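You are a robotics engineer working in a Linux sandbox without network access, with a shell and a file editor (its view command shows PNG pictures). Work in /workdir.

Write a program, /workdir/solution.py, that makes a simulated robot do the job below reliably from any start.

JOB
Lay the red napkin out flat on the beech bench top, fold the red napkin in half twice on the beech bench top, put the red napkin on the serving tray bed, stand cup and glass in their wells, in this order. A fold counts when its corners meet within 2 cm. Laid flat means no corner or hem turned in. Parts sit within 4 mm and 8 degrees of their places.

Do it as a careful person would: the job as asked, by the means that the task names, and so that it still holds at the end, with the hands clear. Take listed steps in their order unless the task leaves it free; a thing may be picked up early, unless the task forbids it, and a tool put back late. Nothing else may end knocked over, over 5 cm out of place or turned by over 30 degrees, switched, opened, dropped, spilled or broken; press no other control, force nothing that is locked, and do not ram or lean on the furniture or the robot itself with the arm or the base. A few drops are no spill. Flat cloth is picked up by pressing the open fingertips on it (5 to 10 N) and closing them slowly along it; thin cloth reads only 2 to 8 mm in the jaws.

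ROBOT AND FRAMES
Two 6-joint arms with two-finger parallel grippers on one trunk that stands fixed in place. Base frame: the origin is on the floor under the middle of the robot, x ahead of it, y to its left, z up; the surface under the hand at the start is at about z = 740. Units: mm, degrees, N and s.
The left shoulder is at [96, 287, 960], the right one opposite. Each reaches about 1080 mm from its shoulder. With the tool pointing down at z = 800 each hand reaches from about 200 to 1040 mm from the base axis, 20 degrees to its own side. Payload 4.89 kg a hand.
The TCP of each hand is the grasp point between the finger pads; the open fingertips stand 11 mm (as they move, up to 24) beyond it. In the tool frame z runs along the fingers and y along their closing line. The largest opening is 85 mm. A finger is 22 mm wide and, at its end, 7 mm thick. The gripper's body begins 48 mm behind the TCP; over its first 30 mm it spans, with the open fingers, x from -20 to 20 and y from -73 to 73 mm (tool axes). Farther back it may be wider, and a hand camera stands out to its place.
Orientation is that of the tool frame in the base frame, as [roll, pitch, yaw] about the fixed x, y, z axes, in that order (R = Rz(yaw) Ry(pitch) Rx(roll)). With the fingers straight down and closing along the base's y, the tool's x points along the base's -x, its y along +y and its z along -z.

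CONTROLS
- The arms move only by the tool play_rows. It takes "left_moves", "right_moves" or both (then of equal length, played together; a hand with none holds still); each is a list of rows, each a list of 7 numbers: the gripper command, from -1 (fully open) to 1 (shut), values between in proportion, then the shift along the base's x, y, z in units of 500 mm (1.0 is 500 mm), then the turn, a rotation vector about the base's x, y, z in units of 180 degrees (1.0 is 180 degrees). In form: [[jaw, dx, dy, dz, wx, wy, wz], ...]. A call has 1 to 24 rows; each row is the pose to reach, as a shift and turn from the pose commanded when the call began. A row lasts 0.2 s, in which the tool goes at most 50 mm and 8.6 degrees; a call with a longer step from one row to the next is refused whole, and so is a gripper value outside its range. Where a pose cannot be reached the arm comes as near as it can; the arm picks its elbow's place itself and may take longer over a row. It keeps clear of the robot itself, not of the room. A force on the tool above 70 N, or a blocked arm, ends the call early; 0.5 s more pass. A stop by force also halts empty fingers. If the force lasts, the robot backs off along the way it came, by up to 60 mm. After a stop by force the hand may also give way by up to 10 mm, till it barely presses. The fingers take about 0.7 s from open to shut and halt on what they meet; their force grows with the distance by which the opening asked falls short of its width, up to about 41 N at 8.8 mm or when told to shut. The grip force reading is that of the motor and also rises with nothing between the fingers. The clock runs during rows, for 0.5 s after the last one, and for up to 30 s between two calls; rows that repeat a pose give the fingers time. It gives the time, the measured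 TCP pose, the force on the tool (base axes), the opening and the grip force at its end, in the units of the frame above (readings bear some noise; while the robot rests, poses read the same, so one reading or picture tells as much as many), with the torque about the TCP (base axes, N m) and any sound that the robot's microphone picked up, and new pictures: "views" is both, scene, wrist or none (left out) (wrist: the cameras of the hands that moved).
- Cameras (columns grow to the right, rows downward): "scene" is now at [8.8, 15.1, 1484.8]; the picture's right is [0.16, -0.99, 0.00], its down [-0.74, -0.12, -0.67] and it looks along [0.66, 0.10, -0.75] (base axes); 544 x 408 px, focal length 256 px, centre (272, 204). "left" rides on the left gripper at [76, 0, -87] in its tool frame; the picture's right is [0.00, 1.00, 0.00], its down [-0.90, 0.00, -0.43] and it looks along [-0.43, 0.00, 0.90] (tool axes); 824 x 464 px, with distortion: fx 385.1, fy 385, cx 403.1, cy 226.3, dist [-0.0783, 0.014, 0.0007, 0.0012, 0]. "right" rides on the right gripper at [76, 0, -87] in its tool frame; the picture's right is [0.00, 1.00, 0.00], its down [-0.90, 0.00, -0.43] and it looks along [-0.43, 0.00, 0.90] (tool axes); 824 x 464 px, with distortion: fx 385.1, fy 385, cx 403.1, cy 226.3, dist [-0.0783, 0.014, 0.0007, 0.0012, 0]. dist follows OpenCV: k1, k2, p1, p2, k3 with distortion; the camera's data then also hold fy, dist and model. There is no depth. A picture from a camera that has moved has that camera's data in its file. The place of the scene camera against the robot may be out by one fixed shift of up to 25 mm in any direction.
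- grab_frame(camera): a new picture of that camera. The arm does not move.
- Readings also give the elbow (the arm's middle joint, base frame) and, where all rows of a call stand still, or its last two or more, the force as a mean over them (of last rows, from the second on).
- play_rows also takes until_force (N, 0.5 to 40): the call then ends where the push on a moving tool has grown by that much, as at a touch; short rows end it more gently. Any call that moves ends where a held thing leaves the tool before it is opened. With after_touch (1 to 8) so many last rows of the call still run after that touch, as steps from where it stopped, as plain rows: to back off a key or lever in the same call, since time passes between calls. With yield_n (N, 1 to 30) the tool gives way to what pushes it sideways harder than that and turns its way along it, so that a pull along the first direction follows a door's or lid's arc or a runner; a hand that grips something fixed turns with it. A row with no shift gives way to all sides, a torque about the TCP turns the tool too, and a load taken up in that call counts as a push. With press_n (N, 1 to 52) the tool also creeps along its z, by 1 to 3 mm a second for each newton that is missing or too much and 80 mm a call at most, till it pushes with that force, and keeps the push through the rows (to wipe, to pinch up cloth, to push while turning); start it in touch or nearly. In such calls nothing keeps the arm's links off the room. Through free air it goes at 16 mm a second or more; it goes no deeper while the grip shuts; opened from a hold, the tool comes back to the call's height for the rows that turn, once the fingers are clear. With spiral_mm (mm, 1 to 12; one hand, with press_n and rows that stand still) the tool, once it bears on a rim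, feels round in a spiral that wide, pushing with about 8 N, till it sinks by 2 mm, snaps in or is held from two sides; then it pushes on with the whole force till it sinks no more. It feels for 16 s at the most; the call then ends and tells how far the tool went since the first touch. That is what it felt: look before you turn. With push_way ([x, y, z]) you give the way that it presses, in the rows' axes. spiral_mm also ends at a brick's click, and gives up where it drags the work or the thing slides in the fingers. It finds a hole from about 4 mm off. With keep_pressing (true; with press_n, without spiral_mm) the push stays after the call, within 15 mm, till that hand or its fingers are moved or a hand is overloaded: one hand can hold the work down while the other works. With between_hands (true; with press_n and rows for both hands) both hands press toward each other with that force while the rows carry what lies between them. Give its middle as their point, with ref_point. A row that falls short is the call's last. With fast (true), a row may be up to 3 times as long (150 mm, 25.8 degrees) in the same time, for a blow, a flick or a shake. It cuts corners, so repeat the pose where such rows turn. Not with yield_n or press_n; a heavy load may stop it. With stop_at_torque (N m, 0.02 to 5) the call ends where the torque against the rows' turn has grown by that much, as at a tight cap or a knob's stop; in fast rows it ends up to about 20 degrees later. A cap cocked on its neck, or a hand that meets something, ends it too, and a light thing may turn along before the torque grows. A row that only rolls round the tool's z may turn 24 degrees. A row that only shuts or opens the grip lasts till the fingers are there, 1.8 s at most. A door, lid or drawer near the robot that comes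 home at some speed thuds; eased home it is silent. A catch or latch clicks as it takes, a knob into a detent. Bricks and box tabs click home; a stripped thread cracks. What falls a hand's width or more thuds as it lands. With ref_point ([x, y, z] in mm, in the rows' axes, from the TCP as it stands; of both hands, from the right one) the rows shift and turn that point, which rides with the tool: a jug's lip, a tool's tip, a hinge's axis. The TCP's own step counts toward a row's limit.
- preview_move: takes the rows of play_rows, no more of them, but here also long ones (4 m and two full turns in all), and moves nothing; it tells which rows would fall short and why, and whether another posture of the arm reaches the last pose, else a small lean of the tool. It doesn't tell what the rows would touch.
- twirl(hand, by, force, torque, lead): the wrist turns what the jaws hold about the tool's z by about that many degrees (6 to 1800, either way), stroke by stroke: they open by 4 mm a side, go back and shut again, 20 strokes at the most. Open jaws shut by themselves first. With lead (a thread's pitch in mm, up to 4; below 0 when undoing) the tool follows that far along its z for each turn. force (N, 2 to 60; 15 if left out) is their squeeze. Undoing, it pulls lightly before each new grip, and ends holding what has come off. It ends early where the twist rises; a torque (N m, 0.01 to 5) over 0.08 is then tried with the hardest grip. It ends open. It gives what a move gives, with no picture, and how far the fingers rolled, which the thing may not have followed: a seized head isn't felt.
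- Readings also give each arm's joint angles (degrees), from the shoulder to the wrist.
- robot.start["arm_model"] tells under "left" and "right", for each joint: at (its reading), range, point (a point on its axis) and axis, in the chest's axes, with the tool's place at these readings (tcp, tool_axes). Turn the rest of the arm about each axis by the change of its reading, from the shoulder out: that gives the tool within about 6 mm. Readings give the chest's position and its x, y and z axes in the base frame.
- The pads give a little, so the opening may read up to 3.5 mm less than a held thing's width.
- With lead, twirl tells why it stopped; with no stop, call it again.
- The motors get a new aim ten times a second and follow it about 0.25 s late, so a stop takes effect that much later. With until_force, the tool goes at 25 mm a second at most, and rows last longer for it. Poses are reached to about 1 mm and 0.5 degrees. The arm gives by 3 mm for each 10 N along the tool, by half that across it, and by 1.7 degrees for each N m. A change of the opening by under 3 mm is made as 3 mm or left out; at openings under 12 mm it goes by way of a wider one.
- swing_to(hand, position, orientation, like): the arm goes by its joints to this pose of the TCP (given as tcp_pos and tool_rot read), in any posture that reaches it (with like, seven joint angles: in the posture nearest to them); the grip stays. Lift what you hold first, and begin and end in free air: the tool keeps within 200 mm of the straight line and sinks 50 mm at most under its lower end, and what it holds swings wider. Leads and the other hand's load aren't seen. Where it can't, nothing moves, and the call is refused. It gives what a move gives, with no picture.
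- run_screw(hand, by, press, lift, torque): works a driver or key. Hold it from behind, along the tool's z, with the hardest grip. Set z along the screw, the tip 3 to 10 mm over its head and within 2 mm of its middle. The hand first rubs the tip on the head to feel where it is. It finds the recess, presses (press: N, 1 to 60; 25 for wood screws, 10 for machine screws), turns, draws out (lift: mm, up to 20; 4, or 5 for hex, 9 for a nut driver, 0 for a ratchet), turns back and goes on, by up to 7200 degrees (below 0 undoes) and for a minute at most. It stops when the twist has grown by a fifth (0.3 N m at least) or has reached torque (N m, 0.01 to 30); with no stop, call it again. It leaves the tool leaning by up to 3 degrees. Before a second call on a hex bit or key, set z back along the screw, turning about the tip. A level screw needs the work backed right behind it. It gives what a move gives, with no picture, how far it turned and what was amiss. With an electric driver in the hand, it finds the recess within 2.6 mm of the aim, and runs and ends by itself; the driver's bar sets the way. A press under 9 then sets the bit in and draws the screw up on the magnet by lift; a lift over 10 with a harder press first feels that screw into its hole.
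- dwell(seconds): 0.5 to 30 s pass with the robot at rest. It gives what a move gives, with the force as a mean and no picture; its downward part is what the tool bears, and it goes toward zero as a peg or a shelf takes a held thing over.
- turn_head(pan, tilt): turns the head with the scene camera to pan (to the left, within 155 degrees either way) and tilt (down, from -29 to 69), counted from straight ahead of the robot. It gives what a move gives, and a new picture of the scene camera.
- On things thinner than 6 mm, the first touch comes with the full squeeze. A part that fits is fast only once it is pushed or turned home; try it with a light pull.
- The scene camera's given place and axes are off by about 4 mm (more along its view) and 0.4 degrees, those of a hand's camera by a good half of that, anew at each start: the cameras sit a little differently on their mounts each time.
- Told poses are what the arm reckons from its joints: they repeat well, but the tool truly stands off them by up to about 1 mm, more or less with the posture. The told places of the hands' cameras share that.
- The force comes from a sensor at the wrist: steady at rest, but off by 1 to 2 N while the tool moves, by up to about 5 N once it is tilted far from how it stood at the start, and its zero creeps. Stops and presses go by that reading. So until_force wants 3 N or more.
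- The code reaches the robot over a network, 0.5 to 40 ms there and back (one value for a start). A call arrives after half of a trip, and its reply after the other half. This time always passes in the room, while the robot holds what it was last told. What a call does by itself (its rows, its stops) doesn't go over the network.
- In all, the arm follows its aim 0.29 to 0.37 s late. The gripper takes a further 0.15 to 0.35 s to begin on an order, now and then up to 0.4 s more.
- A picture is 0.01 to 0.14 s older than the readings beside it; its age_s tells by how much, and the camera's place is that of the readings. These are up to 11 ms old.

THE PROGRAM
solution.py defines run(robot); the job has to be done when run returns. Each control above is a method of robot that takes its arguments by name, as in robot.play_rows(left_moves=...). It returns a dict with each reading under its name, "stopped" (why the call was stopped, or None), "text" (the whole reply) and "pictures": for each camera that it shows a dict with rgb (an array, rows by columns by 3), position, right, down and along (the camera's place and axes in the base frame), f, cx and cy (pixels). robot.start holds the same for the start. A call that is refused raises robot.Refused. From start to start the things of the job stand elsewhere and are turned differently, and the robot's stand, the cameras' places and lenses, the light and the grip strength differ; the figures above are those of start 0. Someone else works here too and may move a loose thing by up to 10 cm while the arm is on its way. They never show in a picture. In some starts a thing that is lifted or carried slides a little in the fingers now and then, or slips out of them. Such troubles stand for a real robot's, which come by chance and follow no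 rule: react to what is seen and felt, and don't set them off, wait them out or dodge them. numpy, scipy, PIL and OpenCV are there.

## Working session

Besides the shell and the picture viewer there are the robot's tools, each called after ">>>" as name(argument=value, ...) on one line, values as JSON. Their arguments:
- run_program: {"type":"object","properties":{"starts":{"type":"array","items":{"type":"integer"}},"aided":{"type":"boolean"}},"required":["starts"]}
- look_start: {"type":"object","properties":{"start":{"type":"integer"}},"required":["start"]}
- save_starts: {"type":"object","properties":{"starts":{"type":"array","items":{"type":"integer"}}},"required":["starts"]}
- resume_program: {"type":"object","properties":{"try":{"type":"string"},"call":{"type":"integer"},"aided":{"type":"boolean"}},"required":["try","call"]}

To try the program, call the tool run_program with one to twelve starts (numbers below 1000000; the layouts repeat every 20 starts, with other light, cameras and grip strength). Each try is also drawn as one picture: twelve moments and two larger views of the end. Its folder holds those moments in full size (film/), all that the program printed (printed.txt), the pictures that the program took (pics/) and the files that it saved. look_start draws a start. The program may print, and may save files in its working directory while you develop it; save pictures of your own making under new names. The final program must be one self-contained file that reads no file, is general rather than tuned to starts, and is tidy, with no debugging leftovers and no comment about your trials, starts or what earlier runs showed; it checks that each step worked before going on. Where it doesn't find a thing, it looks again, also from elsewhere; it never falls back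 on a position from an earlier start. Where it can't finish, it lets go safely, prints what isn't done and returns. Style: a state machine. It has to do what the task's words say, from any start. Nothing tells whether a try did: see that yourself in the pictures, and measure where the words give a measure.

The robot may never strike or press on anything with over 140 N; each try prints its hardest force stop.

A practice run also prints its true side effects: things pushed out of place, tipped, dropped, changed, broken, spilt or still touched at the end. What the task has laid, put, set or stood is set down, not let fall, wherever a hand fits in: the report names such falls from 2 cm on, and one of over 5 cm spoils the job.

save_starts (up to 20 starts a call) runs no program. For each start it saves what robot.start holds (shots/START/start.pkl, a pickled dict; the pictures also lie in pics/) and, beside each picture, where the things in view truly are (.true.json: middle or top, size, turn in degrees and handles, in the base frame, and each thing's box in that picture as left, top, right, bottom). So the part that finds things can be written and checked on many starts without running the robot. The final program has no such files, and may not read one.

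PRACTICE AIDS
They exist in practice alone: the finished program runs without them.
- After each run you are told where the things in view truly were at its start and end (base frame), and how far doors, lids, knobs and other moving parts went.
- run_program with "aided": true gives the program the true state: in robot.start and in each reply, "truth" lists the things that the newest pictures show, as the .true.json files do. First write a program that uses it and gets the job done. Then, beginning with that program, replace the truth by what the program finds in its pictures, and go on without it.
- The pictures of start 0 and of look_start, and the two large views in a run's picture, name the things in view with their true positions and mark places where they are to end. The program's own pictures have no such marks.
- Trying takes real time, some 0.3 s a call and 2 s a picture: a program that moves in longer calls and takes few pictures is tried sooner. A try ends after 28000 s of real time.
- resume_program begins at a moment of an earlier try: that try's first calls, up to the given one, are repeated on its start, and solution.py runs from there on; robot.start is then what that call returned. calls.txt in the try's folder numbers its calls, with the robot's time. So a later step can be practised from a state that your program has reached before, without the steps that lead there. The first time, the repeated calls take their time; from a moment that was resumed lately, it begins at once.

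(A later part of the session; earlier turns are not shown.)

```bash
cd /workdir/src; cat a_motion.py
```

```text
import collections
import contextlib
import itertools

import cv2
import numpy as np
from scipy import ndimage, optimize
from scipy.spatial.distance import cdist
from scipy.spatial.transform import Rotation

HANDS = ("left", "right")
SIDE = {"left": 1, "right": -1}
BENCH_Z = 740.0
TIP = 24.0          # from the TCP to the ends of the shut fingers
OPEN = 85.0
NAPKIN = 350.0      # the length of its hems
HOVER = 60.0        # from where the fingers come down on cloth
UP = np.array([0.0, 0.0, 1.0])


class Setback(Exception):
    """A step did not work; the state machine looks again and decides anew."""


class Missed(Setback):
    """A pinch came up empty and has been opened again."""


# ------------------------------------------------------------------ geometry

def unit(v):
    v = np.asarray(v, float)
    return v / max(np.linalg.norm(v), 1e-9)


def norm(v):
    return float(np.linalg.norm(v))


def bearing(v):
    return float(np.degrees(np.arctan2(v[1], v[0])))


def heading(degrees):
    return np.array([np.cos(np.radians(degrees)), np.sin(np.radians(degrees))])


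def left_of(v):
    return np.array([-v[1], v[0]])


def wrap(degrees, period=360.0):
    return (degrees + period / 2) % period - period / 2


def other(hand):
    return HANDS[hand == "left"]


def pose(xy, height, yaw, lean=(0.0, 0.0)):
    """A hand's pose: where the shut fingertips are (height over the bench), the way its
    camera faces (the jaws close across it), and the degrees the fingertips swing along x and y."""
    return np.array([xy[0], xy[1], BENCH_Z + height, yaw, lean[0], lean[1]], float)


def shifted(p, xy=(0.0, 0.0), up=0.0):
    return p + [xy[0], xy[1], up, 0, 0, 0]


def at_height(p, height):
    return shifted(p, up=BENCH_Z + height - p[2])


def height_of(p):
    return p[2] - BENCH_Z


def middle_of(poses):
    return np.mean([p[:2] for p in poses.values()], axis=0)


def turned(v, degrees):
    c, s = heading(degrees)
    return c * v + s * left_of(v)


def tool_axes(p):
    c, s = heading(p[3])
    upright = np.array([[-c, -s, 0.0], [-s, c, 0.0], [0.0, 0.0, -1.0]])
    return cv2.Rodrigues(np.radians([p[5], -p[4], 0.0]))[0] @ upright


# ------------------------------------------------------------------ the arms' shape

class Arm:
    """Where the links of one arm stand for a pose of its hand."""
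    UPPER, FORE, OFFSET, WRIST, TOOL = 425.0, 392.0, 134.0, 100.0, 242.0
    SILL_Z, SILL_DEPTH = 960.0, 65.0
    walls = np.array([np.inf, np.inf])      # behind the bench and to its left, once it has been seen

    def __init__(self, hand, p):
        self.side, self.p, self.axes = SIDE[hand], p, tool_axes(p)
        self.base = self.base_of(hand)
        z = self.axes[:, 2]
        self.wrist = p[:3] - (TIP + self.TOOL) * z
        out = (self.wrist - self.base)[:2]
        self.azimuth = bearing(out) + self.side * np.degrees(
            np.arcsin(min(1.0, self.OFFSET / norm(out))))
        c, s = heading(self.azimuth)
        self.ahead, self.across = np.array([c, s, 0.0]), np.array([-s, c, 0.0])
        self.knuckle = unit([-z[2] * c, -z[2] * s, z[0] * c + z[1] * s])
        end = self.wrist - self.WRIST * self.knuckle - self.base
        self.span = np.array([end @ self.ahead, end[2]])
        roll = bearing([-self.axes[:, 0] @ self.knuckle, self.axes[:, 1] @ -self.knuckle])
        self.roll = p[3] - self.azimuth + wrap(roll - p[3] + self.azimuth)

    @staticmethod
    def base_of(hand):
        return np.array([60.0, 420.0 * SIDE[hand], 960.0])

    def spare_reach(self):
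        return min(self.UPPER + self.FORE - 8 - norm(self.span), self.span[0] - 170)

    def is_possible(self):
        x, y, z = self.axes[2]
        lowest = min(80 * x - 125 * z - 20 * abs(y) - 32, -80 * z - 52 * abs(y) - 20)
        return (self.spare_reach() >= 0 and abs(self.roll) <= 171 and height_of(self.p) + lowest > 16
                and self.clears_walls())

    def clears_walls(self):
        if np.all(self.wrist[:2] < self.walls - 330):
            return True
        centres, radii = self.spheres()
        room = self.walls - centres[:, :2] - radii[:, None]
        room[np.abs(centres[:, 2] - self.SILL_Z) < radii + 45, 1] -= self.SILL_DEPTH
        return room.min() > 15

    def spheres(self):
        """Centres and radii of balls that together cover the forearm, wrist, gripper and camera."""
        x, y, z = self.axes.T
        d = min(norm(self.span), self.UPPER + self.FORE)
        rise = bearing(self.span) + np.degrees(np.arccos(np.clip(
            (d * d + self.UPPER ** 2 - self.FORE ** 2) / (2 * d * self.UPPER), -1, 1)))
        c, s = heading(rise)
        elbow = self.base + self.UPPER * (c * self.ahead + s * UP)
        inward = -self.side * self.across
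        end = self.base + self.span[0] * self.ahead + self.span[1] * UP
        joint, tip = end + self.OFFSET * inward, self.p[:3]
        rods = [(elbow, elbow + 150 * inward, 60, 4), (elbow, end, 46, 10),
                (end - 25 * inward, joint, 44, 5), (joint - 25 * self.knuckle, self.wrist, 44, 4),
                (self.wrist - 25 * z, tip - 115 * z, 44, 6),
                (tip - 80 * z - 52 * y, tip - 80 * z + 52 * y, 24, 4),
                (tip - 40 * z - 35 * y, tip - 40 * z + 35 * y, 18, 3),
                (tip - 125 * z + 80 * x - 20 * y, tip - 125 * z + 80 * x + 20 * y, 32, 2)]
        centres = [a + (b - a) * np.linspace(0, 1, n)[:, None] for a, b, _, n in rods]
        return np.vstack(centres), np.concatenate([[r] * n for _, _, r, n in rods])


def clearance(left, right):
    (a, ra), (b, rb) = Arm("left", left).spheres(), Arm("right", right).spheres()
    return float((cdist(a, b) - ra[:, None] - rb).min())


def room_beside(hand, p, poses):
    """The clearance between the arms with this hand at p and the other one where poses has it."""
    return clearance(**{**poses, hand: p})


def within_reach(hand, p, most=40.0):
    """The pose itself, or with the fingers swung as far as the arm needs to get there and keep off the wall."""
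    swings = np.arange(0.0, most + 1, 4.0)[:, None]
    out = p[:2] - Arm.base_of(hand)[:2]
    reaching = p + swings * np.r_[0, 0, 0, 0, unit(out) * np.sign(norm(out) - 500)]
    p = next((q for q in reaching if Arm(hand, q).spare_reach() >= 6), p)
    return next((q for q in p + swings * [0, 0, 0, 0, 0, 1] if Arm(hand, q).clears_walls()), p)


def nearest_yaw(hand, p, period=360.0, prefer=None):
    """The same grip, turned by whole periods so that the wrist stays within its range."""
    middle = Arm(hand, p).azimuth
    yaws = [y for y in p[3] + period * np.arange(-8, 9) if abs(y - middle) <= 162]
    prefer = middle if prefer is None else prefer
    q = p.copy()
    q[3] = min(yaws, key=lambda y: abs(y - prefer)) if yaws else middle + wrap(p[3] - middle)
    return q


def looking_down(xy, height, yaw, back=12.0):
    """The pose that holds the hand's camera at this height over xy, with the fingers swung back out of its view."""
    p = pose(xy, height, yaw, -back * heading(yaw))
    p[:3] -= tool_axes(p) @ [76.0, 0.0, -87.0 - TIP]
    return p


# ------------------------------------------------------------------ moving

class Hands:
    """Moves both hands along straight legs, after checking reach and the room between the arms."""
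    ROOM, TRAVEL_HEIGHT = 15.0, 120.0
    REST = {h: pose((430, 480 * SIDE[h]), 320, 0) for h in HANDS}

    def __init__(self, robot):
        self.robot, self.reading = robot, dict(robot.start)
        self.jaw = {h: min(self.gap(h), OPEN) if self.gap(h) > 12 else 0.0 for h in HANDS}
        self.holding = {h: None for h in HANDS}
        self.mounting = {h: np.zeros(4) for h in HANDS}

    def call(self, control, **arguments):
        try:
            reply = getattr(self.robot, control)(**arguments)
        except self.robot.Refused as refusal:
            raise Setback(f"refused: {refusal}") from None
        self.reading.update(reply)
        return reply

    def gap(self, hand):
        return self.reading[hand + "_finger_gap"]

    def force(self, hand):
        return np.array(self.reading[hand + "_force"], float)

    def pose(self, hand):
        axes = Rotation.from_euler("xyz", self.reading[hand + "_tool_rot"], degrees=True).as_matrix()
        z = axes[:, 2]
        lean = unit(z[:2]) * np.degrees(np.arccos(np.clip(-z[2], -1, 1)))
        upright = cv2.Rodrigues(np.radians([-lean[1], lean[0], 0.0]))[0] @ axes
        p = np.r_[self.reading[hand + "_tcp_pos"] + TIP * z, bearing(-upright[:, 0]), lean]
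        arm = Arm(hand, p)
        p[3] += wrap(arm.roll) - arm.roll
        return p

    def poses(self):
        return {h: self.pose(h) for h in HANDS}

    def picture(self, hand):
        picture = Picture(self.call("grab_frame", camera=hand)["pictures"][hand], self.mounting[hand])
        picture.hide_fingers(self.gap(hand))
        picture.hide_arm(Arm(other(hand), self.pose(other(hand))))
        return picture

    @staticmethod
    def rows(start, ways, step):
        """For each hand the poses, row by row, that lead from start through its waypoints."""
        rows, last = {h: [] for h in ways}, dict(start)
        for goals in zip(*ways.values()):
            changes = {h: goal - last[h] for h, goal in zip(ways, goals)}
            count = int(np.ceil(max(max((norm(c[:3]) + 0.42 * norm(c[4:])) / step,
                                        (abs(c[3]) + norm(c[4:])) / 7.5, 1) for c in changes.values())))
            for h, change in changes.items():
                rows[h] += [last[h] + change * k / count for k in range(1, count + 1)]
                last[h] = rows[h][-1]
        return rows

    @classmethod
    def is_free(cls, start, ways, step=45.0):
        rows = cls.rows(start, ways, step)
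        least = min(cls.ROOM, clearance(start["left"], start["right"]) - 1)
        for poses in zip(*rows.values()):
            now = {**start, **dict(zip(rows, poses))}
            if not all(norm(now[h] - start[h]) < 25 or Arm(h, now[h]).is_possible() for h in rows):
                return False
            if clearance(now["left"], now["right"]) < least:
                return False
        return True

    def play(self, rows, gaps, **options):
        """Plays rows of poses and openings; tells whether a touch ended them."""
        total = len(next(iter(rows.values())))
        for first in range(0, total, 24):
            moves = {}
            for h in rows:
                now = self.pose(h)
                axes = tool_axes(now)
                moves[h + "_moves"] = []
                for p, gap in zip(rows[h][first:first + 24], gaps[h][first:first + 24]):
                    goal = tool_axes(p)
                    shift = (p[:3] - TIP * goal[:, 2]) - (now[:3] - TIP * axes[:, 2])
                    turn = Rotation.from_matrix(goal @ axes.T).as_rotvec()
                    moves[h + "_moves"].append([1 - 2 * gap / OPEN, *shift / 500, *turn / np.pi])
                    self.jaw[h] = gap
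            reply = self.call("play_rows", **moves, **options)
            if reply["stopped"] and "until_force" in options:
                return True
            if reply["stopped"]:
                raise Setback(f"stopped: {reply['stopped']}")
            if any(norm(self.pose(h)[:2] - rows[h][:first + 24][-1][:2]) > 15 for h in rows):
                raise Setback("a hand fell short of its aim")
        return False

    def move(self, ways, step=42.0, gap=None, short=False, **options):
        """Takes each hand named in ways through its list of poses; a short move up or down is always made."""
        start = self.poses()
        if not short and not self.is_free(start, ways):
            log('NOT FREE', start, ways)  #dev
            raise Setback("the way is out of reach or too near the other arm")
        rows = self.rows(start, ways, step)
        gaps = {h: [self.jaw[h] if gap is None else gap] * len(rows[h]) for h in rows}
        return self.play(rows, gaps, **options)

    def overhead(self, hand, first, last, bend):
        """Up, across and down; with a bend, the arm swings round at its first or its last reach."""
        ends = [at_height(p, max(height_of(p), self.TRAVEL_HEIGHT)) for p in (first, last)]
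        if bend is not None:
            base, via = Arm.base_of(hand)[:2], np.mean(ends, axis=0)
            via[:2] = base + norm(ends[bend][:2] - base) * unit(ends[1 - bend][:2] - base)
            ends.insert(1, via)
        return [within_reach(hand, p) for p in ends] + [last]

    def route(self, goals, start=None):
        """The moves that take empty hands to their goals, high over the bench; None if there are none."""
        start = start or self.poses()
        idle = {h: self.REST[h] for h in HANDS if h not in goals and not self.holding[h]}
        rests = {h: self.REST[h] for h in goals}
        singly = [{h: goal} for h, goal in goals.items()]
        orders = [[goals], [{**goals, **idle}], [idle, goals], singly, singly[::-1],
                  [{**rests, **idle}, goals], [rests, *singly], [rests, *singly[::-1]]]
        for bend, order in itertools.product((None, 0, 1), orders):
            now, moves = dict(start), []
            for stage in filter(None, order):
                moves.append({h: self.overhead(h, now[h], goal, bend) for h, goal in stage.items()})
                if not self.is_free(now, moves[-1]):
                    break
                now.update(stage)
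            else:
                return moves
        return None

    def travel(self, goals, gap=OPEN):
        moves = self.route(goals)
        if moves is None:
            log('NO ROUTE', self.poses(), goals)  #dev
            raise Setback("no free way for the hands")
        for ways in moves:
            self.move(ways, step=48.0, gap=gap)

    def grip(self, hands, openings, **options):
        """Runs the jaws through these openings where the hands stand."""
        return self.play({h: [self.pose(h)] * len(openings) for h in hands},
                         {h: list(openings) for h in hands}, **options)
```

```bash
cd /workdir/src; cat b_vision.py
```

```text
# ------------------------------------------------------------------ pictures and maps

# Mixtures of the logarithms of red, green and blue; all but the first ignore the light's strength.
GREY, TAN, WARM, ORANGE, RED = np.float32([[0.3, 0.4, 0.3], [1, -1, 0], [1, 0, -1], [0, 1, -1], [1, -2, 1]])


class Grid:
    """A level raster over the bench; rows run along x and columns along y."""

    def __init__(self, low, high, cell):
        self.low, self.cell = np.asarray(low, float), cell
        self.shape = tuple(np.ceil((np.asarray(high) - self.low) / cell).astype(int))

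    @classmethod
    def around(cls, xy, half, cell):
        return cls(np.asarray(xy[:2]) - half, np.asarray(xy[:2]) + half, cell)

    def xy(self, index):
        return self.low + np.asarray(index, float) * self.cell

    def points(self):
        return self.xy(np.moveaxis(np.indices(self.shape), 0, -1))

    def sample(self, image, xy, outside=0.0):
        index = np.moveaxis((np.asarray(xy) - self.low) / self.cell, -1, 0)
        return ndimage.map_coordinates(image, index.reshape(2, -1), np.float32, order=1,
                                       cval=outside).reshape(index.shape[1:])

    def blur(self, image, mm):
        return cv2.GaussianBlur(image.astype(np.float32), (0, 0), mm / self.cell)

    def spread(self, image, mask, mm):
        """The local mean of the image over the mask, carried on to where the mask is not."""
        shrink = max(1.0, mm / self.cell / 3)
        small = [cv2.resize(np.float32(part), None, fx=1 / shrink, fy=1 / shrink, interpolation=cv2.INTER_AREA)
                 for part in (image * mask, mask)]
        total, share = [ndimage.gaussian_filter(part, mm / self.cell / shrink) + 1e-3 * part.mean()
                        for part in small]
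        return cv2.resize(total / (share + 1e-12), self.shape[::-1])

    def peak(self, image):
        return self.xy(np.unravel_index(np.argmax(image), self.shape))

    def morph(self, mask, operation, mm):
        size = 2 * max(1, round(mm / self.cell)) + 1
        disc = cv2.getStructuringElement(cv2.MORPH_ELLIPSE, (size, size))
        return cv2.morphologyEx(mask.astype(np.uint8), operation, disc) > 0

    def depth(self, mask, border=True):
        """How far each cell of the mask lies from what is not in it."""
        padded = np.pad(mask, 1, constant_values=not border).astype(np.uint8)
        return cv2.distanceTransform(padded, cv2.DIST_L2, 5)[1:-1, 1:-1] * self.cell

    def outline(self, mask):
        contours = cv2.findContours(mask.astype(np.uint8), cv2.RETR_EXTERNAL, cv2.CHAIN_APPROX_NONE)[0]
        return self.xy(max(contours, key=cv2.contourArea)[:, 0, ::-1])

    def area(self, mask):
        return float(mask.sum() * self.cell ** 2)


class Picture:
    """A hand camera's picture, with the parts that show the robot itself marked as hidden."""

    def __init__(self, data, mounting=np.zeros(4)):
        self.rgb = np.asarray(data["rgb"], np.float32)
        self.axes = np.array([data["right"], data["down"], data["along"]], float)
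        self.origin = data["position"] + mounting[:2] @ self.axes[:2]
        self.axes = cv2.Rodrigues(np.array([mounting[3], -mounting[2], 0.0]))[0] @ self.axes
        self.focus = np.array([data["f"], data.get("fy", data["f"])])
        self.centre = np.array([data["cx"], data["cy"]], float)
        self.lens = data.get("dist", [0.0] * 5)
        self.clear = np.ones(self.rgb.shape[:2], np.uint8)

    def project(self, points):
        seen = (points - self.origin) @ self.axes.T
        x, y = np.moveaxis(np.clip(seen[..., :2] / np.maximum(seen[..., 2:], 1.0), -1.6, 1.6), -1, 0)
        k1, k2, p1, p2, k3 = self.lens
        r2 = x * x + y * y
        gain = 1 + r2 * (k1 + r2 * (k2 + r2 * k3))
        bent = np.stack([x * gain + 2 * p1 * x * y + p2 * (r2 + 2 * x * x),
                         y * gain + p1 * (r2 + 2 * y * y) + 2 * p2 * x * y], -1)
        return bent * self.focus + self.centre

    def hide_fingers(self, gap):
        height, width = self.clear.shape
        inner, top = 1.75 * gap - 14, 258 + 0.2 * gap
        for side in (-1, 1):
            shape = [(inner, top), (inner + 65, top), (inner + 140, top + 75), (inner + 340, height),
                     (inner, height)]
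            cv2.fillPoly(self.clear, [np.int32([(self.centre[0] + side * u, v) for u, v in shape])], 0)

    def hide_arm(self, arm):
        for centre, radius in zip(*arm.spheres()):
            distance = (centre - self.origin) @ self.axes[2]
            if distance > 0.6 * norm(centre - self.origin):
                size = self.focus[0] * (radius + 12) * norm(centre - self.origin) / distance ** 2
                cv2.circle(self.clear, tuple(self.project(centre).astype(int).tolist()), int(size), 0, -1)

    def on_plane(self, xy, height):
        """The colours at these points of a level plane, and a weight that is 0 where they are unseen."""
        points = np.dstack([xy, np.full(xy.shape[:2], BENCH_Z + height)])
        pixels = self.project(points).astype(np.float32)
        colours = cv2.remap(self.rgb, pixels, None, cv2.INTER_LINEAR, borderMode=cv2.BORDER_REPLICATE)
        room = cv2.distanceTransform(np.pad(self.clear, 1), cv2.DIST_L2, 3)[1:-1, 1:-1]
        room = np.clip(cv2.remap(room, pixels, None, cv2.INTER_LINEAR) - 2, 0, 30) / 30
        return colours, room * (300 / np.linalg.norm(points - self.origin, axis=-1)) ** 3


class Map:
    """Pictures laid onto one level plane, as logarithms of their colours."""

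    def __init__(self, pictures, grid, height):
        views = [picture.on_plane(grid.points(), height) for picture in pictures]
        self.views = [(np.log(colours + 6), weight ** 3) for colours, weight in views if weight.any()]
        self.total = sum((weight for _, weight in self.views), np.zeros(grid.shape))
        self.grid, self.seen = grid, self.total > 0

    def blend(self, feature):
        """A feature, worked out for each picture alone and averaged in favour of the nearest."""
        parts = (feature(logs, weight > 0) * weight for logs, weight in self.views)
        return sum(parts, np.zeros(self.grid.shape)) / np.where(self.seen, self.total, 1.0)

    def mix(self, amounts):
        return self.blend(lambda logs, seen: logs @ amounts)

    def contrast(self, mm):
        """Brightness against that of the surroundings."""
        return self.blend(lambda logs, seen: logs @ GREY - self.grid.spread(logs @ GREY, seen, mm))

    def dark_lines(self):
        size = 2 * round(4 / self.grid.cell) + 1
        return self.blend(lambda logs, seen: ndimage.black_tophat(logs @ GREY, size))


# ------------------------------------------------------------------ bench, tray, cup and glass

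class Bench:
    """The bench top: the rectangle ahead of the robot over which the tan colour lasts."""

    def __init__(self, pictures):
        grid = Grid((160, -760), (1320, 1100), 4.0)
        view = Map(pictures, grid, 0.0)
        xs, ys = grid.points()[:, 0, 0], grid.points()[0, :, 1]
        tan = view.mix(TAN) * (view.mix(RED) < 0.25)

        def ends(places, band, inside):
            middle = np.searchsorted(places, inside)
            for way in (-1, 1):
                part = band[middle::way]
                drop = np.argmax(np.r_[np.median(part[:-5] - part[5:], axis=1) > 0.07, True])
                yield places[middle] + way * grid.cell * (drop + 3.5)

        near, far = ends(xs, (tan + 0.25 * view.mix(GREY))[:, (ys > -280) & (ys < 680)], 740)
        right, left = ends(ys, tan[(xs > near + 20) & (xs < near + 600)].T, 100)
        self.low, self.high = np.array([near, right]), np.array([far, left])
        if np.any(self.high - self.low < (500, 900)):
            raise Setback("the bench top was not made out")

    def depth(self, xy):
        return np.minimum(xy - self.low, self.high - xy).min(-1)

    def grid(self, cell):
        return Grid(self.low, self.high, cell)


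class Tray:
    """The serving tray; its first axis points from the bed to the wells."""
    HALF, HEIGHT, FLOOR, BED = np.array([165.0, 125.0]), 14.0, 6.0, (-42.0, 0.0)
    LABELS = ((84.0, 58.0), (84.0, -58.0))

    def __init__(self, centre, yaw):
        self.centre, self.yaw = np.array(centre, float), yaw
        self.axes = np.array([heading(yaw), heading(yaw + 90)])

    def at(self, local):
        return self.centre + np.asarray(local) @ self.axes

    def distance(self, xy):
        beyond = np.abs((xy - self.centre) @ self.axes.T) - self.HALF
        return np.linalg.norm(np.maximum(beyond, 0), axis=-1) + np.minimum(beyond.max(-1), 0)

    @classmethod
    def find(cls, pictures, bench):
        """Fits a rectangle that is darker inside along all its border, with lettering at one end."""
        grid = bench.grid(4.0)
        view = Map(pictures, grid, cls.HEIGHT)
        slopes = np.float32([view.blend(lambda logs, seen: np.gradient(logs @ GREY, axis=k)) for k in (0, 1)])
        slopes /= np.hypot(np.hypot(*slopes), 0.1)
        lettering = grid.blur(np.clip(view.contrast(5), 0, 0.4), 8)
        stencil, guesses = Grid.around((0, 0), 222, 4.0).points() + 2, []
        for yaw in range(0, 180, 2):
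            distance = cls((0, 0), yaw).distance(stencil)
            border = np.exp(-(distance / 5) ** 2)
            score = sum(cv2.filter2D(slope, -1, np.float32(normal * border / border.sum() / grid.cell),
                                     borderType=cv2.BORDER_CONSTANT)
                        for slope, normal in zip(slopes, np.gradient(distance)))
            for tray in (cls(grid.peak(score), yaw), cls(grid.peak(score), yaw + 180)):
                guesses.append((score.max() + 2 * grid.sample(lettering, tray.at(cls.LABELS)).min(), tray))
        score, tray = max(guesses, key=lambda guess: guess[0])
        log('  tray score', round(score, 2), max(g[0] for g in guesses if abs(wrap(g[1].yaw - tray.yaw)) > 20).round(2))  #dev
        if score < 0.3:
            raise Setback("the tray was not found")
        return tray


def trace_circle(grid, image, radius, near, within, gain=None, strict=True):
    """The centre of the circle along which the image, or the given function of its outward slope,
    is greatest; None if too little of it is round."""
    rays = heading(np.arange(0, 360, 5.0)).T
    radii = radius + np.arange(-4, 4.1, 0.25)

    def response(centres, radii):
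        points = centres[..., None, None, :] + rays[:, None] * radii[:, None]
        if gain is None:
            return grid.sample(image, points)
        outward = rays[:, None] * 0.75
        return gain(grid.sample(image, points + outward) - grid.sample(image, points - outward))

    centres = Grid.around(near, within, 1.0).points().reshape(-1, 2)
    scores = np.sqrt(np.maximum(response(centres, np.array([radius])), 0)).mean((1, 2))
    centre = centres[np.argmax(scores)]
    found = radii[np.argmax(response(centre, radii), axis=1)]
    terms = np.c_[rays, np.ones(len(rays))]
    fit = optimize.least_squares(lambda q: terms @ q - found, [0, 0, radius], loss="cauchy", f_scale=0.4)
    log('  circle', radius, fit.x.round(2), 'round', np.mean(np.abs(fit.fun) < 0.9).round(2))  #dev
    if np.mean(np.abs(fit.fun) < 0.9) > (0.55 if strict else 0.35) and abs(fit.x[2] - radius) < (2 if strict else 4):
        return centre + fit.x[:2]
    return None


class Vessel:
    """The cup or the glass: its rim, its well in the tray and where it was seen last."""

    def __init__(self, name, radius, height, well, well_radius):
        self.name, self.radius, self.height = name, radius, height
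        self.well, self.well_radius = well, well_radius
        self.xy, self.handle, self.floor = None, None, 0.0
        self.parked = self.served = False

    def trace_well(self, picture, near):
        grid = Grid.around(near, 65, 0.5)
        grey = grid.blur(Map([picture], grid, Tray.HEIGHT).mix(GREY), 0.5)
        return trace_circle(grid, grey, self.well_radius, near, 28, lambda slope: slope)


class Cup(Vessel):
    def __init__(self):
        super().__init__("cup", 28.0, 55.0, (119.0, 58.0), 19.2)

    def search(self, pictures, grid, allowed):
        orange = grid.blur(np.minimum(Map(pictures, grid, 0.8 * self.height).mix(ORANGE), 1.0), 16)
        orange = (orange - np.median(orange)) * allowed
        return grid.peak(orange) if orange.max() > 0.15 else None

    def trace(self, picture, near, strict=True):
        grid = Grid.around(near, 80, 0.5)
        view = Map([picture], grid, self.floor + self.height)
        tints = [grid.blur(view.mix(amounts), 0.5) for amounts in (TAN, ORANGE)]
        orange = np.minimum(np.hypot(*[tint - np.median(tint[view.seen]) for tint in tints]), 0.35)
        centre = trace_circle(grid, orange, self.radius, near, 27, lambda slope: -slope, strict)
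        if strict and centre is not None:
            angles = np.arange(0, 360, 3.0)
            spokes = centre + heading(angles).T[:, None] * np.arange(32, 44)[:, None]
            self.handle = angles[np.argmax(grid.sample(orange, spokes).mean(1))]
        return centre


class Glass(Vessel):
    def __init__(self):
        super().__init__("glass", 24.3, 76.0, (119.0, -58.0), 23.5)

    def search(self, pictures, grid, allowed):
        """A dark ring that is dark in each of its eighths."""
        lines = grid.blur(np.minimum(Map(pictures, grid, self.height).dark_lines(), 0.5), 1.5)
        stencil = Grid.around((0, 0), 20.5 * grid.cell, grid.cell).points() + grid.cell / 2
        ring = np.abs(np.linalg.norm(stencil, axis=-1) - self.radius) < 1.5
        eighth = np.floor(np.arctan2(stencil[..., 1], stencil[..., 0]) * 4 / np.pi) % 8
        arcs = [np.float32(ring & (eighth == k)) for k in range(8)]
        score = np.sort([cv2.filter2D(lines, -1, arc / arc.sum()) for arc in arcs], axis=0)[1] * allowed
        log('  glass score', score.max().round(3), (score * (np.linalg.norm(grid.points() - grid.peak(score), axis=-1) > 60)).max().round(3))  #dev
        return grid.peak(score) if score.max() > 0.07 else None

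    def trace(self, picture, near, strict=True):
        grid = Grid.around(near, 65, 0.5)
        lines = grid.blur(Map([picture], grid, self.floor + self.height).dark_lines(), 0.7)
        return trace_circle(grid, lines, self.radius, near, 27, strict=strict)


# ------------------------------------------------------------------ the napkin

class Cloth:
    """The napkin's outline: what is red, with the white stripes that adjoin it."""

    def __init__(self, pictures, bench, grid, height=2.0):
        self.grid = grid
        view = Map(pictures, grid, height)
        self.on_bench = bench.depth(grid.points()) > 3
        self.seen = view.seen & self.on_bench
        self.red = view.mix(RED) > 0.45
        mask = grid.morph(view.blend(self.likeness) > 0.5, cv2.MORPH_CLOSE, 2) & self.seen
        mask = grid.morph(ndimage.binary_fill_holes(mask), cv2.MORPH_OPEN, 1)
        labels, count = ndimage.label(mask)
        reds = ndimage.sum(self.red, labels, range(1, count + 1))
        if not count or reds.max() * grid.cell ** 2 < 1500:
            raise Setback("the napkin is not in view")
        self.mask = labels == 1 + np.argmax(reds)
        self.area, self.outline = grid.area(self.mask), grid.outline(self.mask)
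        self.centre = grid.points()[self.mask].mean(0)

    def likeness(self, logs, seen):
        """0 on the ground and 1 on the cloth."""
        grid, seen = self.grid, seen & self.on_bench
        red = grid.morph((logs @ RED > 0.45) & seen, cv2.MORPH_OPEN, 3)
        if not red.any():
            return np.zeros(grid.shape)
        away = grid.depth(~red, border=False)
        ground = seen & (away > 18)
        ground &= ~grid.morph(logs @ ORANGE > np.median(logs[ground] @ ORANGE) + 0.25, cv2.MORPH_DILATE, 5)
        base = grid.spread(logs @ RED, ground, 25)
        reddish = (logs @ RED - base) / np.maximum(grid.spread(logs @ RED, red, 15) - base, 0.5)
        pale = (grid.spread(logs @ WARM, ground, 25) - logs @ WARM) / 0.36
        bright = (logs[..., 2] - grid.spread(logs[..., 2], red, 15)) / 0.8
        on_dark = grid.spread(logs[..., 1], ground, 25) < grid.spread(logs[..., 1], red, 15) + 0.35
        white = np.where(on_dark, bright - 0.15, np.minimum(pale, bright))
        return (np.clip(1.25 * reddish - 0.125, 0, 1) + np.clip(1.25 * white - 0.125, 0, 1)) * (away < 20)

    def unseen_edge(self):
        """The points of the outline beyond which the napkin may go on out of view."""
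        blind = self.grid.morph(self.on_bench & ~self.seen, cv2.MORPH_DILATE, 5)
        return self.outline[self.grid.sample(np.float32(blind), self.outline, outside=1.0) > 0.5]

    def share_near(self, xy, radius):
        return self.grid.sample(self.grid.blur(self.mask, radius / 2), xy)

    def outward(self, xy, radius=40.0):
        """The direction in which the cloth ends at this point of its outline."""
        points = self.grid.points()[self.mask]
        return unit(xy - points[np.linalg.norm(points - xy, axis=1) < radius].mean(0))

    def tips(self):
        """The outline's points, the likeliest corners first: those that are sharp and stand out beside a notch."""
        hull = cv2.convexHull(np.float32(self.outline))
        notches = np.array([cv2.pointPolygonTest(hull, point.tolist(), True) for point in self.outline])
        standing_out = (notches * (cdist(self.outline, self.outline) < 60)).max(1)
        tips = []
        for point in self.outline[np.argsort(self.share_near(self.outline, 30) - standing_out / 200)]:
            if all(norm(point - tip) > 50 for tip in tips):
                tips.append(point)
        return tips

    def beside(self, tip, distance):
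        """The two points of the outline that lie this far to either side of a tip."""
        ring = np.roll(self.outline, -np.argmin(np.linalg.norm(self.outline - tip, axis=1)), axis=0)
        far = np.flatnonzero(np.linalg.norm(ring - tip, axis=1) > distance)
        return [ring[far[0]], ring[far[-1]]] if len(far) else []

    def has_moved_in(self, picture):
        """Whether this picture's red matches the napkin's clearly better some way off than in place."""
        view = Map([picture], self.grid, 2.0)
        seen = view.seen & self.on_bench
        now = np.float32(np.where(view.mix(RED) > 0.45, 1, -1) * seen)
        reach = int(110 / self.grid.cell)
        before = np.pad(np.float32(np.where(self.red & self.mask, 1, -1)), reach, constant_values=-1)
        agreement = cv2.matchTemplate(before, now, cv2.TM_CCORR) * self.grid.cell ** 2 / 2
        near = int(6 / self.grid.cell)
        in_place = agreement[reach - near:reach + near + 1, reach - near:reach + near + 1].max()
        log('  gain', round(agreement.max() - in_place), 'wrong', round(self.grid.area(seen) / 2 - in_place))  #dev
        return agreement.max() - in_place > 1500


class Quad:
    """An outline taken as four sides; side k runs anticlockwise from corner k to the next."""

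    def __init__(self, cloth):
        outline = cloth.outline
        if cv2.contourArea(np.float32(outline), oriented=True) < 0:
            outline = outline[::-1]
        yaw = cv2.minAreaRect(np.float32(outline))[2]
        ends = [np.argmax(outline @ heading(yaw + 45 + 90 * k)) for k in range(4)]
        self.tips = outline[ends]
        self.edges = [outline[(a + np.arange((b - a) % len(outline) + 1)) % len(outline)]
                      for a, b in zip(ends, np.roll(ends, -1))]
        self.corners = np.array([self.meeting(k) for k in range(4)])
        self.bluntness = cdist(self.corners, outline).min(1)
        self.sides = np.linalg.norm(np.roll(self.corners, -1, 0) - self.corners, axis=1)
        self.diagonals = np.linalg.norm(self.corners[:2] - self.corners[2:], axis=1)
        middles = [edge[len(edge) // 7:len(edge) - len(edge) // 7] for edge in self.edges]
        self.dents = np.array([((edge - self.corners[k]) @ left_of(self.along(k))).max()
                               for k, edge in enumerate(middles)])
        self.area, self.centre = cloth.area, self.corners.mean(0)

    def meeting(self, k):
        """Where the sides would meet if they ran on straight to this corner."""
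        normals, offsets = [], []
        for edge in (self.edges[k - 1], self.edges[k]):
            distance = np.linalg.norm(edge - self.tips[k], axis=1)
            points = edge[(distance > 12) & (distance < 70)]
            if len(points) < 10:
                return self.tips[k]
            line = cv2.fitLine(np.float32(points), cv2.DIST_FAIR, 0, 0.01, 0.01).ravel()
            normals.append(left_of(line[:2]))
            offsets.append(normals[-1] @ line[2:])
        return np.linalg.solve(normals, offsets) if abs(np.linalg.det(normals)) > 0.4 else self.tips[k]

    def corner(self, k):
        return self.corners[k % 4]

    def along(self, k):
        return unit(self.corner(k + 1) - self.corner(k))

    def on_side(self, k, share=0.5):
        """The outline's point across from this share of the way along a side."""
        aim = self.corner(k) + share * (self.corner(k + 1) - self.corner(k))
        edge, inward = self.edges[k % 4] - aim, left_of(self.along(k))
        near = np.argsort(np.abs(edge @ self.along(k)))[:15]
        return aim + inward * np.median(edge[near] @ inward)
```

```bash
cd /workdir/src; cat c_plan.py dev.py
```

```text
# ------------------------------------------------------------------ planning

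class Layout:
    """What stands where on the bench."""

    def __init__(self, bench, tray, vessels):
        self.bench, self.tray, self.vessels = bench, tray, vessels

    def room(self, xy, bare=True):
        """How far the points keep from the bench's edges, the vessels and, if bare, the tray."""
        rooms = [self.bench.depth(xy)]
        rooms += [np.linalg.norm(xy - v.xy, axis=-1) - 110 for v in self.vessels]
        return np.min(rooms + [self.tray.distance(xy)] * bare, axis=0)

    def level(self, xy):
        return Tray.HEIGHT if self.tray.distance(np.asarray(xy[:2])) < 25 else 0.0

    def workplace(self):
        """The middle of the free square, big enough for the open napkin, that suits both hands best."""
        centres = self.bench.grid(10.0).points()
        square = Grid.around((0, 0), 210, 35).points().reshape(-1, 2) + 17.5
        cover = centres[:, :, None] + square * (NAPKIN / 385)
        room = np.minimum(self.bench.depth(cover), self.tray.distance(cover) - 20).min(-1)
        cost = np.linalg.norm(centres - (600, 0), axis=-1) + 20 * np.maximum(25 - room, 0)
        return centres[np.unravel_index(np.argmin(cost), cost.shape)]


class Lay:
    """A way to lay hanging cloth down: the hands sink while they draw it forward.

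    path holds (distance forward, height), from the hanging pose on;
    the trailing edge comes to lie at the distance tail. A neat lay needs bare bench throughout
    and keeps the grips as they are; a rough one needs it only under the trailing edge."""

    def __init__(self, path, tail, width, neat):
        self.path, self.tail, self.width, self.neat = path, tail, width, neat
        self.half = (path[-1][0] - tail) / 2

    def room(self, layout, centre, forward, span):
        lengthwise, crosswise = np.mgrid[-1:1:9j, -1:1:9j].reshape(2, -1, 1)
        half_width = np.where(lengthwise > 0.5, max(self.width, span), self.width) / 2
        points = centre + lengthwise * (self.half + 12) * forward + crosswise * half_width * left_of(forward)
        bare = points if self.neat else points[lengthwise[:, 0] < -0.4]
        return min(layout.room(points, bare=False).min(), layout.room(bare).min())

    def laying(self, grips, centre, forward, turn):
        """For each hand the poses from the hanging one to the last."""
        ways = {}
        for h, p in grips.items():
            origin = centre - (self.half + self.tail) * forward + turned(p[:2] - middle_of(grips), turn)
            ways[h] = [within_reach(h, pose(origin + s * forward, z, p[3] + turn)) for s, z in self.path]
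            if not self.neat:
                for q in ways[h]:
                    q[3] = np.clip(q[3], *Arm(h, q).azimuth + np.array([-150, 150]))
        return ways

    @staticmethod
    def lifting(grips, hanging, turn):
        """The poses that raise the cloth and carry it, with the hands' distance kept, to where it hangs."""
        count = 1 + int(abs(turn) / 15) * (len(grips) - 1)
        ways = {}
        for h, p in grips.items():
            ways[h] = [within_reach(h, at_height(p, 100))]
            first, last = ways[h][-1], hanging[h]
            arm_first, arm_last = p[:2] - middle_of(grips), last[:2] - middle_of(hanging)
            for t in np.arange(1, count + 1) / count:
                bow = turned((1 - t) * arm_first + t * turned(arm_last, -turn), t * turn)
                bow -= (1 - t) * arm_first + t * arm_last
                ways[h].append(within_reach(h, shifted(first + t * (last - first), bow)))
        return ways

    def plan(self, layout, grips, start, forwards, preferred, check=None):
        """The best free place and direction, or None. forwards are the directions in which the cloth
        may be laid as it is held now, and preferred those that are liked for it in the end."""
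        options, workplace = [], layout.workplace()
        span = np.ptp([p[:2] for p in grips.values()], axis=0)
        for angle in np.arange(-180, 180, 15.0):
            forward = heading(angle)
            turn = min((wrap(angle - now) for now in forwards), key=abs) if forwards else 0.0
            for offset in Grid.around((15, 15), 135, 30).points().reshape(-1, 2):
                room = self.room(layout, workplace + offset, forward, norm(span))
                if room > 5:
                    cost = (min(abs(wrap(angle - liked)) for liked in preferred) / 30 + norm(offset) / 100
                            + abs(turn) / 120 + max(25 - room, 0) / 25)
                    options.append([cost, workplace + offset, forward, turn])
        options = sorted(options, key=lambda option: option[0])[:250]
        for option in options:
            option.append(self.laying(grips, *option[1:]))
            option[0] += max(norm(p[4:]) for way in option[4].values() for p in way) / (8 if self.neat else 20)
        for _, centre, forward, turn, laying in sorted(options, key=lambda option: option[0]):
            ends = {h: way[-1] for h, way in laying.items()}
            if not all(Arm(h, way[k]).is_possible() for h, way in laying.items() for k in (0, -1)):
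                continue
            if check and not check(centre, forward, ends):
                continue
            lifting = self.lifting(grips, {h: way[0] for h, way in laying.items()}, turn)
            if Hands.is_free(start, {h: lifting[h] + laying[h] for h in grips}, step=70.0):
                return LayPlan(lifting, laying, centre, forward)
        return None


LayPlan = collections.namedtuple("LayPlan", "lifting laying centre forward")

FROM_ONE_POINT = Lay(((0, 505), (450, 70), (490, 30)), tail=25, width=120, neat=False)
FROM_A_SLANT = Lay(((0, 365), (330, 45), (365, 25)), tail=60, width=150, neat=False)
FROM_TWO_CORNERS = Lay(((0, 375), (25, 335), (335, 30), (375, 10)), tail=35, width=350, neat=False)
FROM_A_HEM = Lay(((0, 365), (25, 328), (333, 30), (368, 6)), tail=35, width=355, neat=True)


class EdgeLay:
    """A way to lay doubled cloth down without a landing, which would tuck its corners under:
    it is let down before the bench's near edge and drawn over that."""
    LENGTH, TILT = NAPKIN / 2, 20.0

    def __init__(self, width):
        self.width = width

    @staticmethod
    def stance(grips, middle, height, turn, kept=0.0, tilt=0.0):
        """The grips, turned together and with this share of their lean kept, at another place."""
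        return {h: within_reach(h, pose(middle + turned(p[:2] - middle_of(grips), turn), height, p[3] + turn,
                                        kept * turned(p[4:], turn) - (tilt, 0))) for h, p in grips.items()}

    def ways(self, grips, edge, centre):
        first, hang, top = middle_of(grips), np.array([edge - 25, centre[1]]), self.LENGTH + 35
        turn = wrap(90 - bearing(grips["left"][:2] - grips["right"][:2]))
        last = centre + (self.LENGTH / 2, 0)
        lifting = [self.stance(grips, first, z, 0, kept=1) for z in (100, top)]
        lifting += [self.stance(grips, first + t * (hang - first), top, t * turn, kept=min(1, 2 - 2 * t))
                    for t in np.linspace(0, 1, 3 + int(abs(turn) / 15))[1:]]
        laying = [lifting[-1]] + [self.stance(grips, xy, z, turn, tilt=tilt) for xy, z, tilt in (
            (hang, 55, 0), (hang + (85, 0), 40, self.TILT), (last - (25, 0), 25, self.TILT), (last, 8, self.TILT))]
        return [{h: [stance[h] for stance in stances] for h in grips} for stances in (lifting, laying)]

    def plan(self, layout, grips, check):
        """The free place nearest to the edge and to the workplace that passes the check, or None."""
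        edge, workplace, options = layout.bench.low[0], layout.workplace(), []
        for margin, aside in itertools.product((45, 90, 135, 180), np.arange(-150, 151, 25)):
            centre = np.array([edge + margin + self.LENGTH / 2, workplace[1] + aside])
            swept = Grid((edge + 30, centre[1] - self.width / 2),
                         centre + (self.LENGTH / 2 + 30, self.width / 2 + 20), 20).points()
            room = layout.room(swept).min()
            if room > 5:
                options.append((margin + abs(aside) + 4 * max(25 - room, 0), centre))
        for _, centre in sorted(options, key=lambda option: option[0]):
            if check(centre):
                lifting, laying = self.ways(grips, edge, centre)
                if Hands.is_free(grips, {h: lifting[h] + laying[h] for h in grips}, step=70.0):
                    return LayPlan(lifting, laying, centre, np.array([1.0, 0.0]))
        return None


FIRST_FOLD, SECOND_FOLD = EdgeLay(NAPKIN + 10), EdgeLay(NAPKIN / 2 + 20)


def grip_at(hand, xy, yaw, lean=(0.0, 0.0)):
    """A pose with both fingertips on the bench, leaning along the jaws if the reach needs it; or None."""
    for swing in (0, 8, -8, 16, -16, 24, -24):
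        p = nearest_yaw(hand, pose(xy, 0, yaw, lean + swing * heading(yaw)))
        if all(Arm(hand, at_height(p, z)).is_possible() for z in (0, HOVER)) and Arm(hand, p).spare_reach() > 5:
            return p
    return None


def pairs_of_grips(a, b):
    """The ways in which the hands can stand at these two points, their jaws closing across the line between;
    where they stand close, they lean apart."""
    options = []
    for (left, right), turns in itertools.product(((a, b), (b, a)), itertools.product((0, 180), repeat=2)):
        inward = unit(right - left)
        for lean in (0, 6, 11, 16):
            grips = {"left": grip_at("left", left, bearing(inward) + turns[0], lean * inward),
                     "right": grip_at("right", right, bearing(-inward) + turns[1], -lean * inward)}
            room = clearance(*grips.values()) if all(p is not None for p in grips.values()) else 0
            if room > Hands.ROOM + 5:
                cost = (sum(norm(p[4:]) for p in grips.values()) / 8 + sum(turns) / 400
                        + (right[1] - left[1]) / 300 + max(60 - room, 0) / 60)
                options.append((cost, grips))
                break
    return [grips for _, grips in sorted(options, key=lambda option: option[0])]


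def way_between(a, b, allowed):
    """The shortest way from a to b, straight or with one bend, all of whose points are allowed; or None."""
    bends = np.vstack([(a + b) / 2, Grid((280, -500), (1000, 900), 25).points().reshape(-1, 2)])
    shares = np.linspace(0, 1, 30)[:, None, None]
    legs = np.concatenate([a + shares * (bends - a), bends + shares * (b - bends)])
    lengths = np.linalg.norm(bends - a, axis=1) + np.linalg.norm(bends - b, axis=1)
    lengths[~allowed(legs).all(0)] = np.inf
    return legs[:, np.argmin(lengths)] if np.isfinite(lengths.min()) else None


def tow_ways(layout, grip, centre):
    """Ways for the fingers that draw the folded napkin by one corner onto the tray's bed, best first.
    The napkin follows like a trailer, so each is a curve that ends along one of the bed's diagonals."""
    reach, facing = norm(grip - centre), unit(grip - centre)
    t = np.linspace(0, 1, 40)[:, None]
    weights = np.hstack([(1 - t) ** 3, 3 * t * (1 - t) ** 2, 3 * t * t * (1 - t), t ** 3])
    options = []
    for angle, first, last in itertools.product((45, 135, 225, 315), (80, 160, 300), (150, 250, 400, 550)):
        arriving, behind = heading(layout.tray.yaw + angle), 0.25 * reach
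        a, b = centre - behind * facing, layout.tray.at(Tray.BED) - (behind + 40) * arriving
        track = np.vstack([weights @ [a, a + first * facing, b - last * arriving, b],
                           b + np.outer([20, 40], arriving)])
        steps = np.gradient(track, axis=0)
        lengths = np.linalg.norm(steps, axis=1)
        angles = np.unwrap(np.arctan2(steps[:, 1], steps[:, 0]))
        angles[0] += np.radians(wrap(bearing(facing) - np.degrees(angles[0])))
        ahead = np.c_[np.cos(angles), np.sin(angles)]
        fingers = track + (behind + reach) * ahead
        sharpest = np.max(np.abs(np.gradient(angles)) / lengths)
        room = min(layout.room(track + behind * ahead, bare=False).min() - 70,
                   layout.room(fingers, bare=False).min())
        if room > 0 and sharpest < 1 / 25:
            options.append((lengths.sum() + 30000 * sharpest, fingers, np.degrees(angles - angles[0])))
    return [option[1:] for option in sorted(options, key=lambda option: option[0])]
import os, json, time
V={}
def log(*a):
    with open('log.txt','a') as f, np.printoptions(precision=1,suppress=True,linewidth=200): print(*a,file=f)
def variant():
    d='/workdir/dev/q'
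    for f in sorted(os.listdir(d)):
        if f.endswith('.todo'):
            try: os.rename(f'{d}/{f}',f'{d}/{f}.done')
            except OSError: continue
            v=json.load(open(f'{d}/{f}.done')); log('variant',v); return v
    return {}
def thing(H,name='red napkin'):
    tr=H.reading.get('truth')
    if tr is None: return None
    if isinstance(tr,dict): tr=tr['things']
    for t in tr:
        if t['name']==name: return t
def show(H,tag):
    L=H.reading
    log(tag,'t',L['time_s'],*[f"| {h[0]} {H.pose(h).round(1).tolist()} F{L[h+'_force']} gap {L[h+'_finger_gap']} ff {L[h+'_finger_force']}" for h in HANDS])
def truth(H,tag,fresh=True):
    if 'truth' not in H.reading: return
    if fresh: H.call('grab_frame',camera='scene')
    n=thing(H)
    if not n: log('T',tag,None); return
    oc=np.array(n['own_corners']); D=cdist(oc,oc)
    log('T',tag,'t',H.reading['time_s'],oc.astype(int).tolist(),'open',n['lies_open'],'top',n['top_z'],'pairs',np.sort(D[np.triu_indices(4,1)])[[0,1,5]].round(1))
    return oc
```

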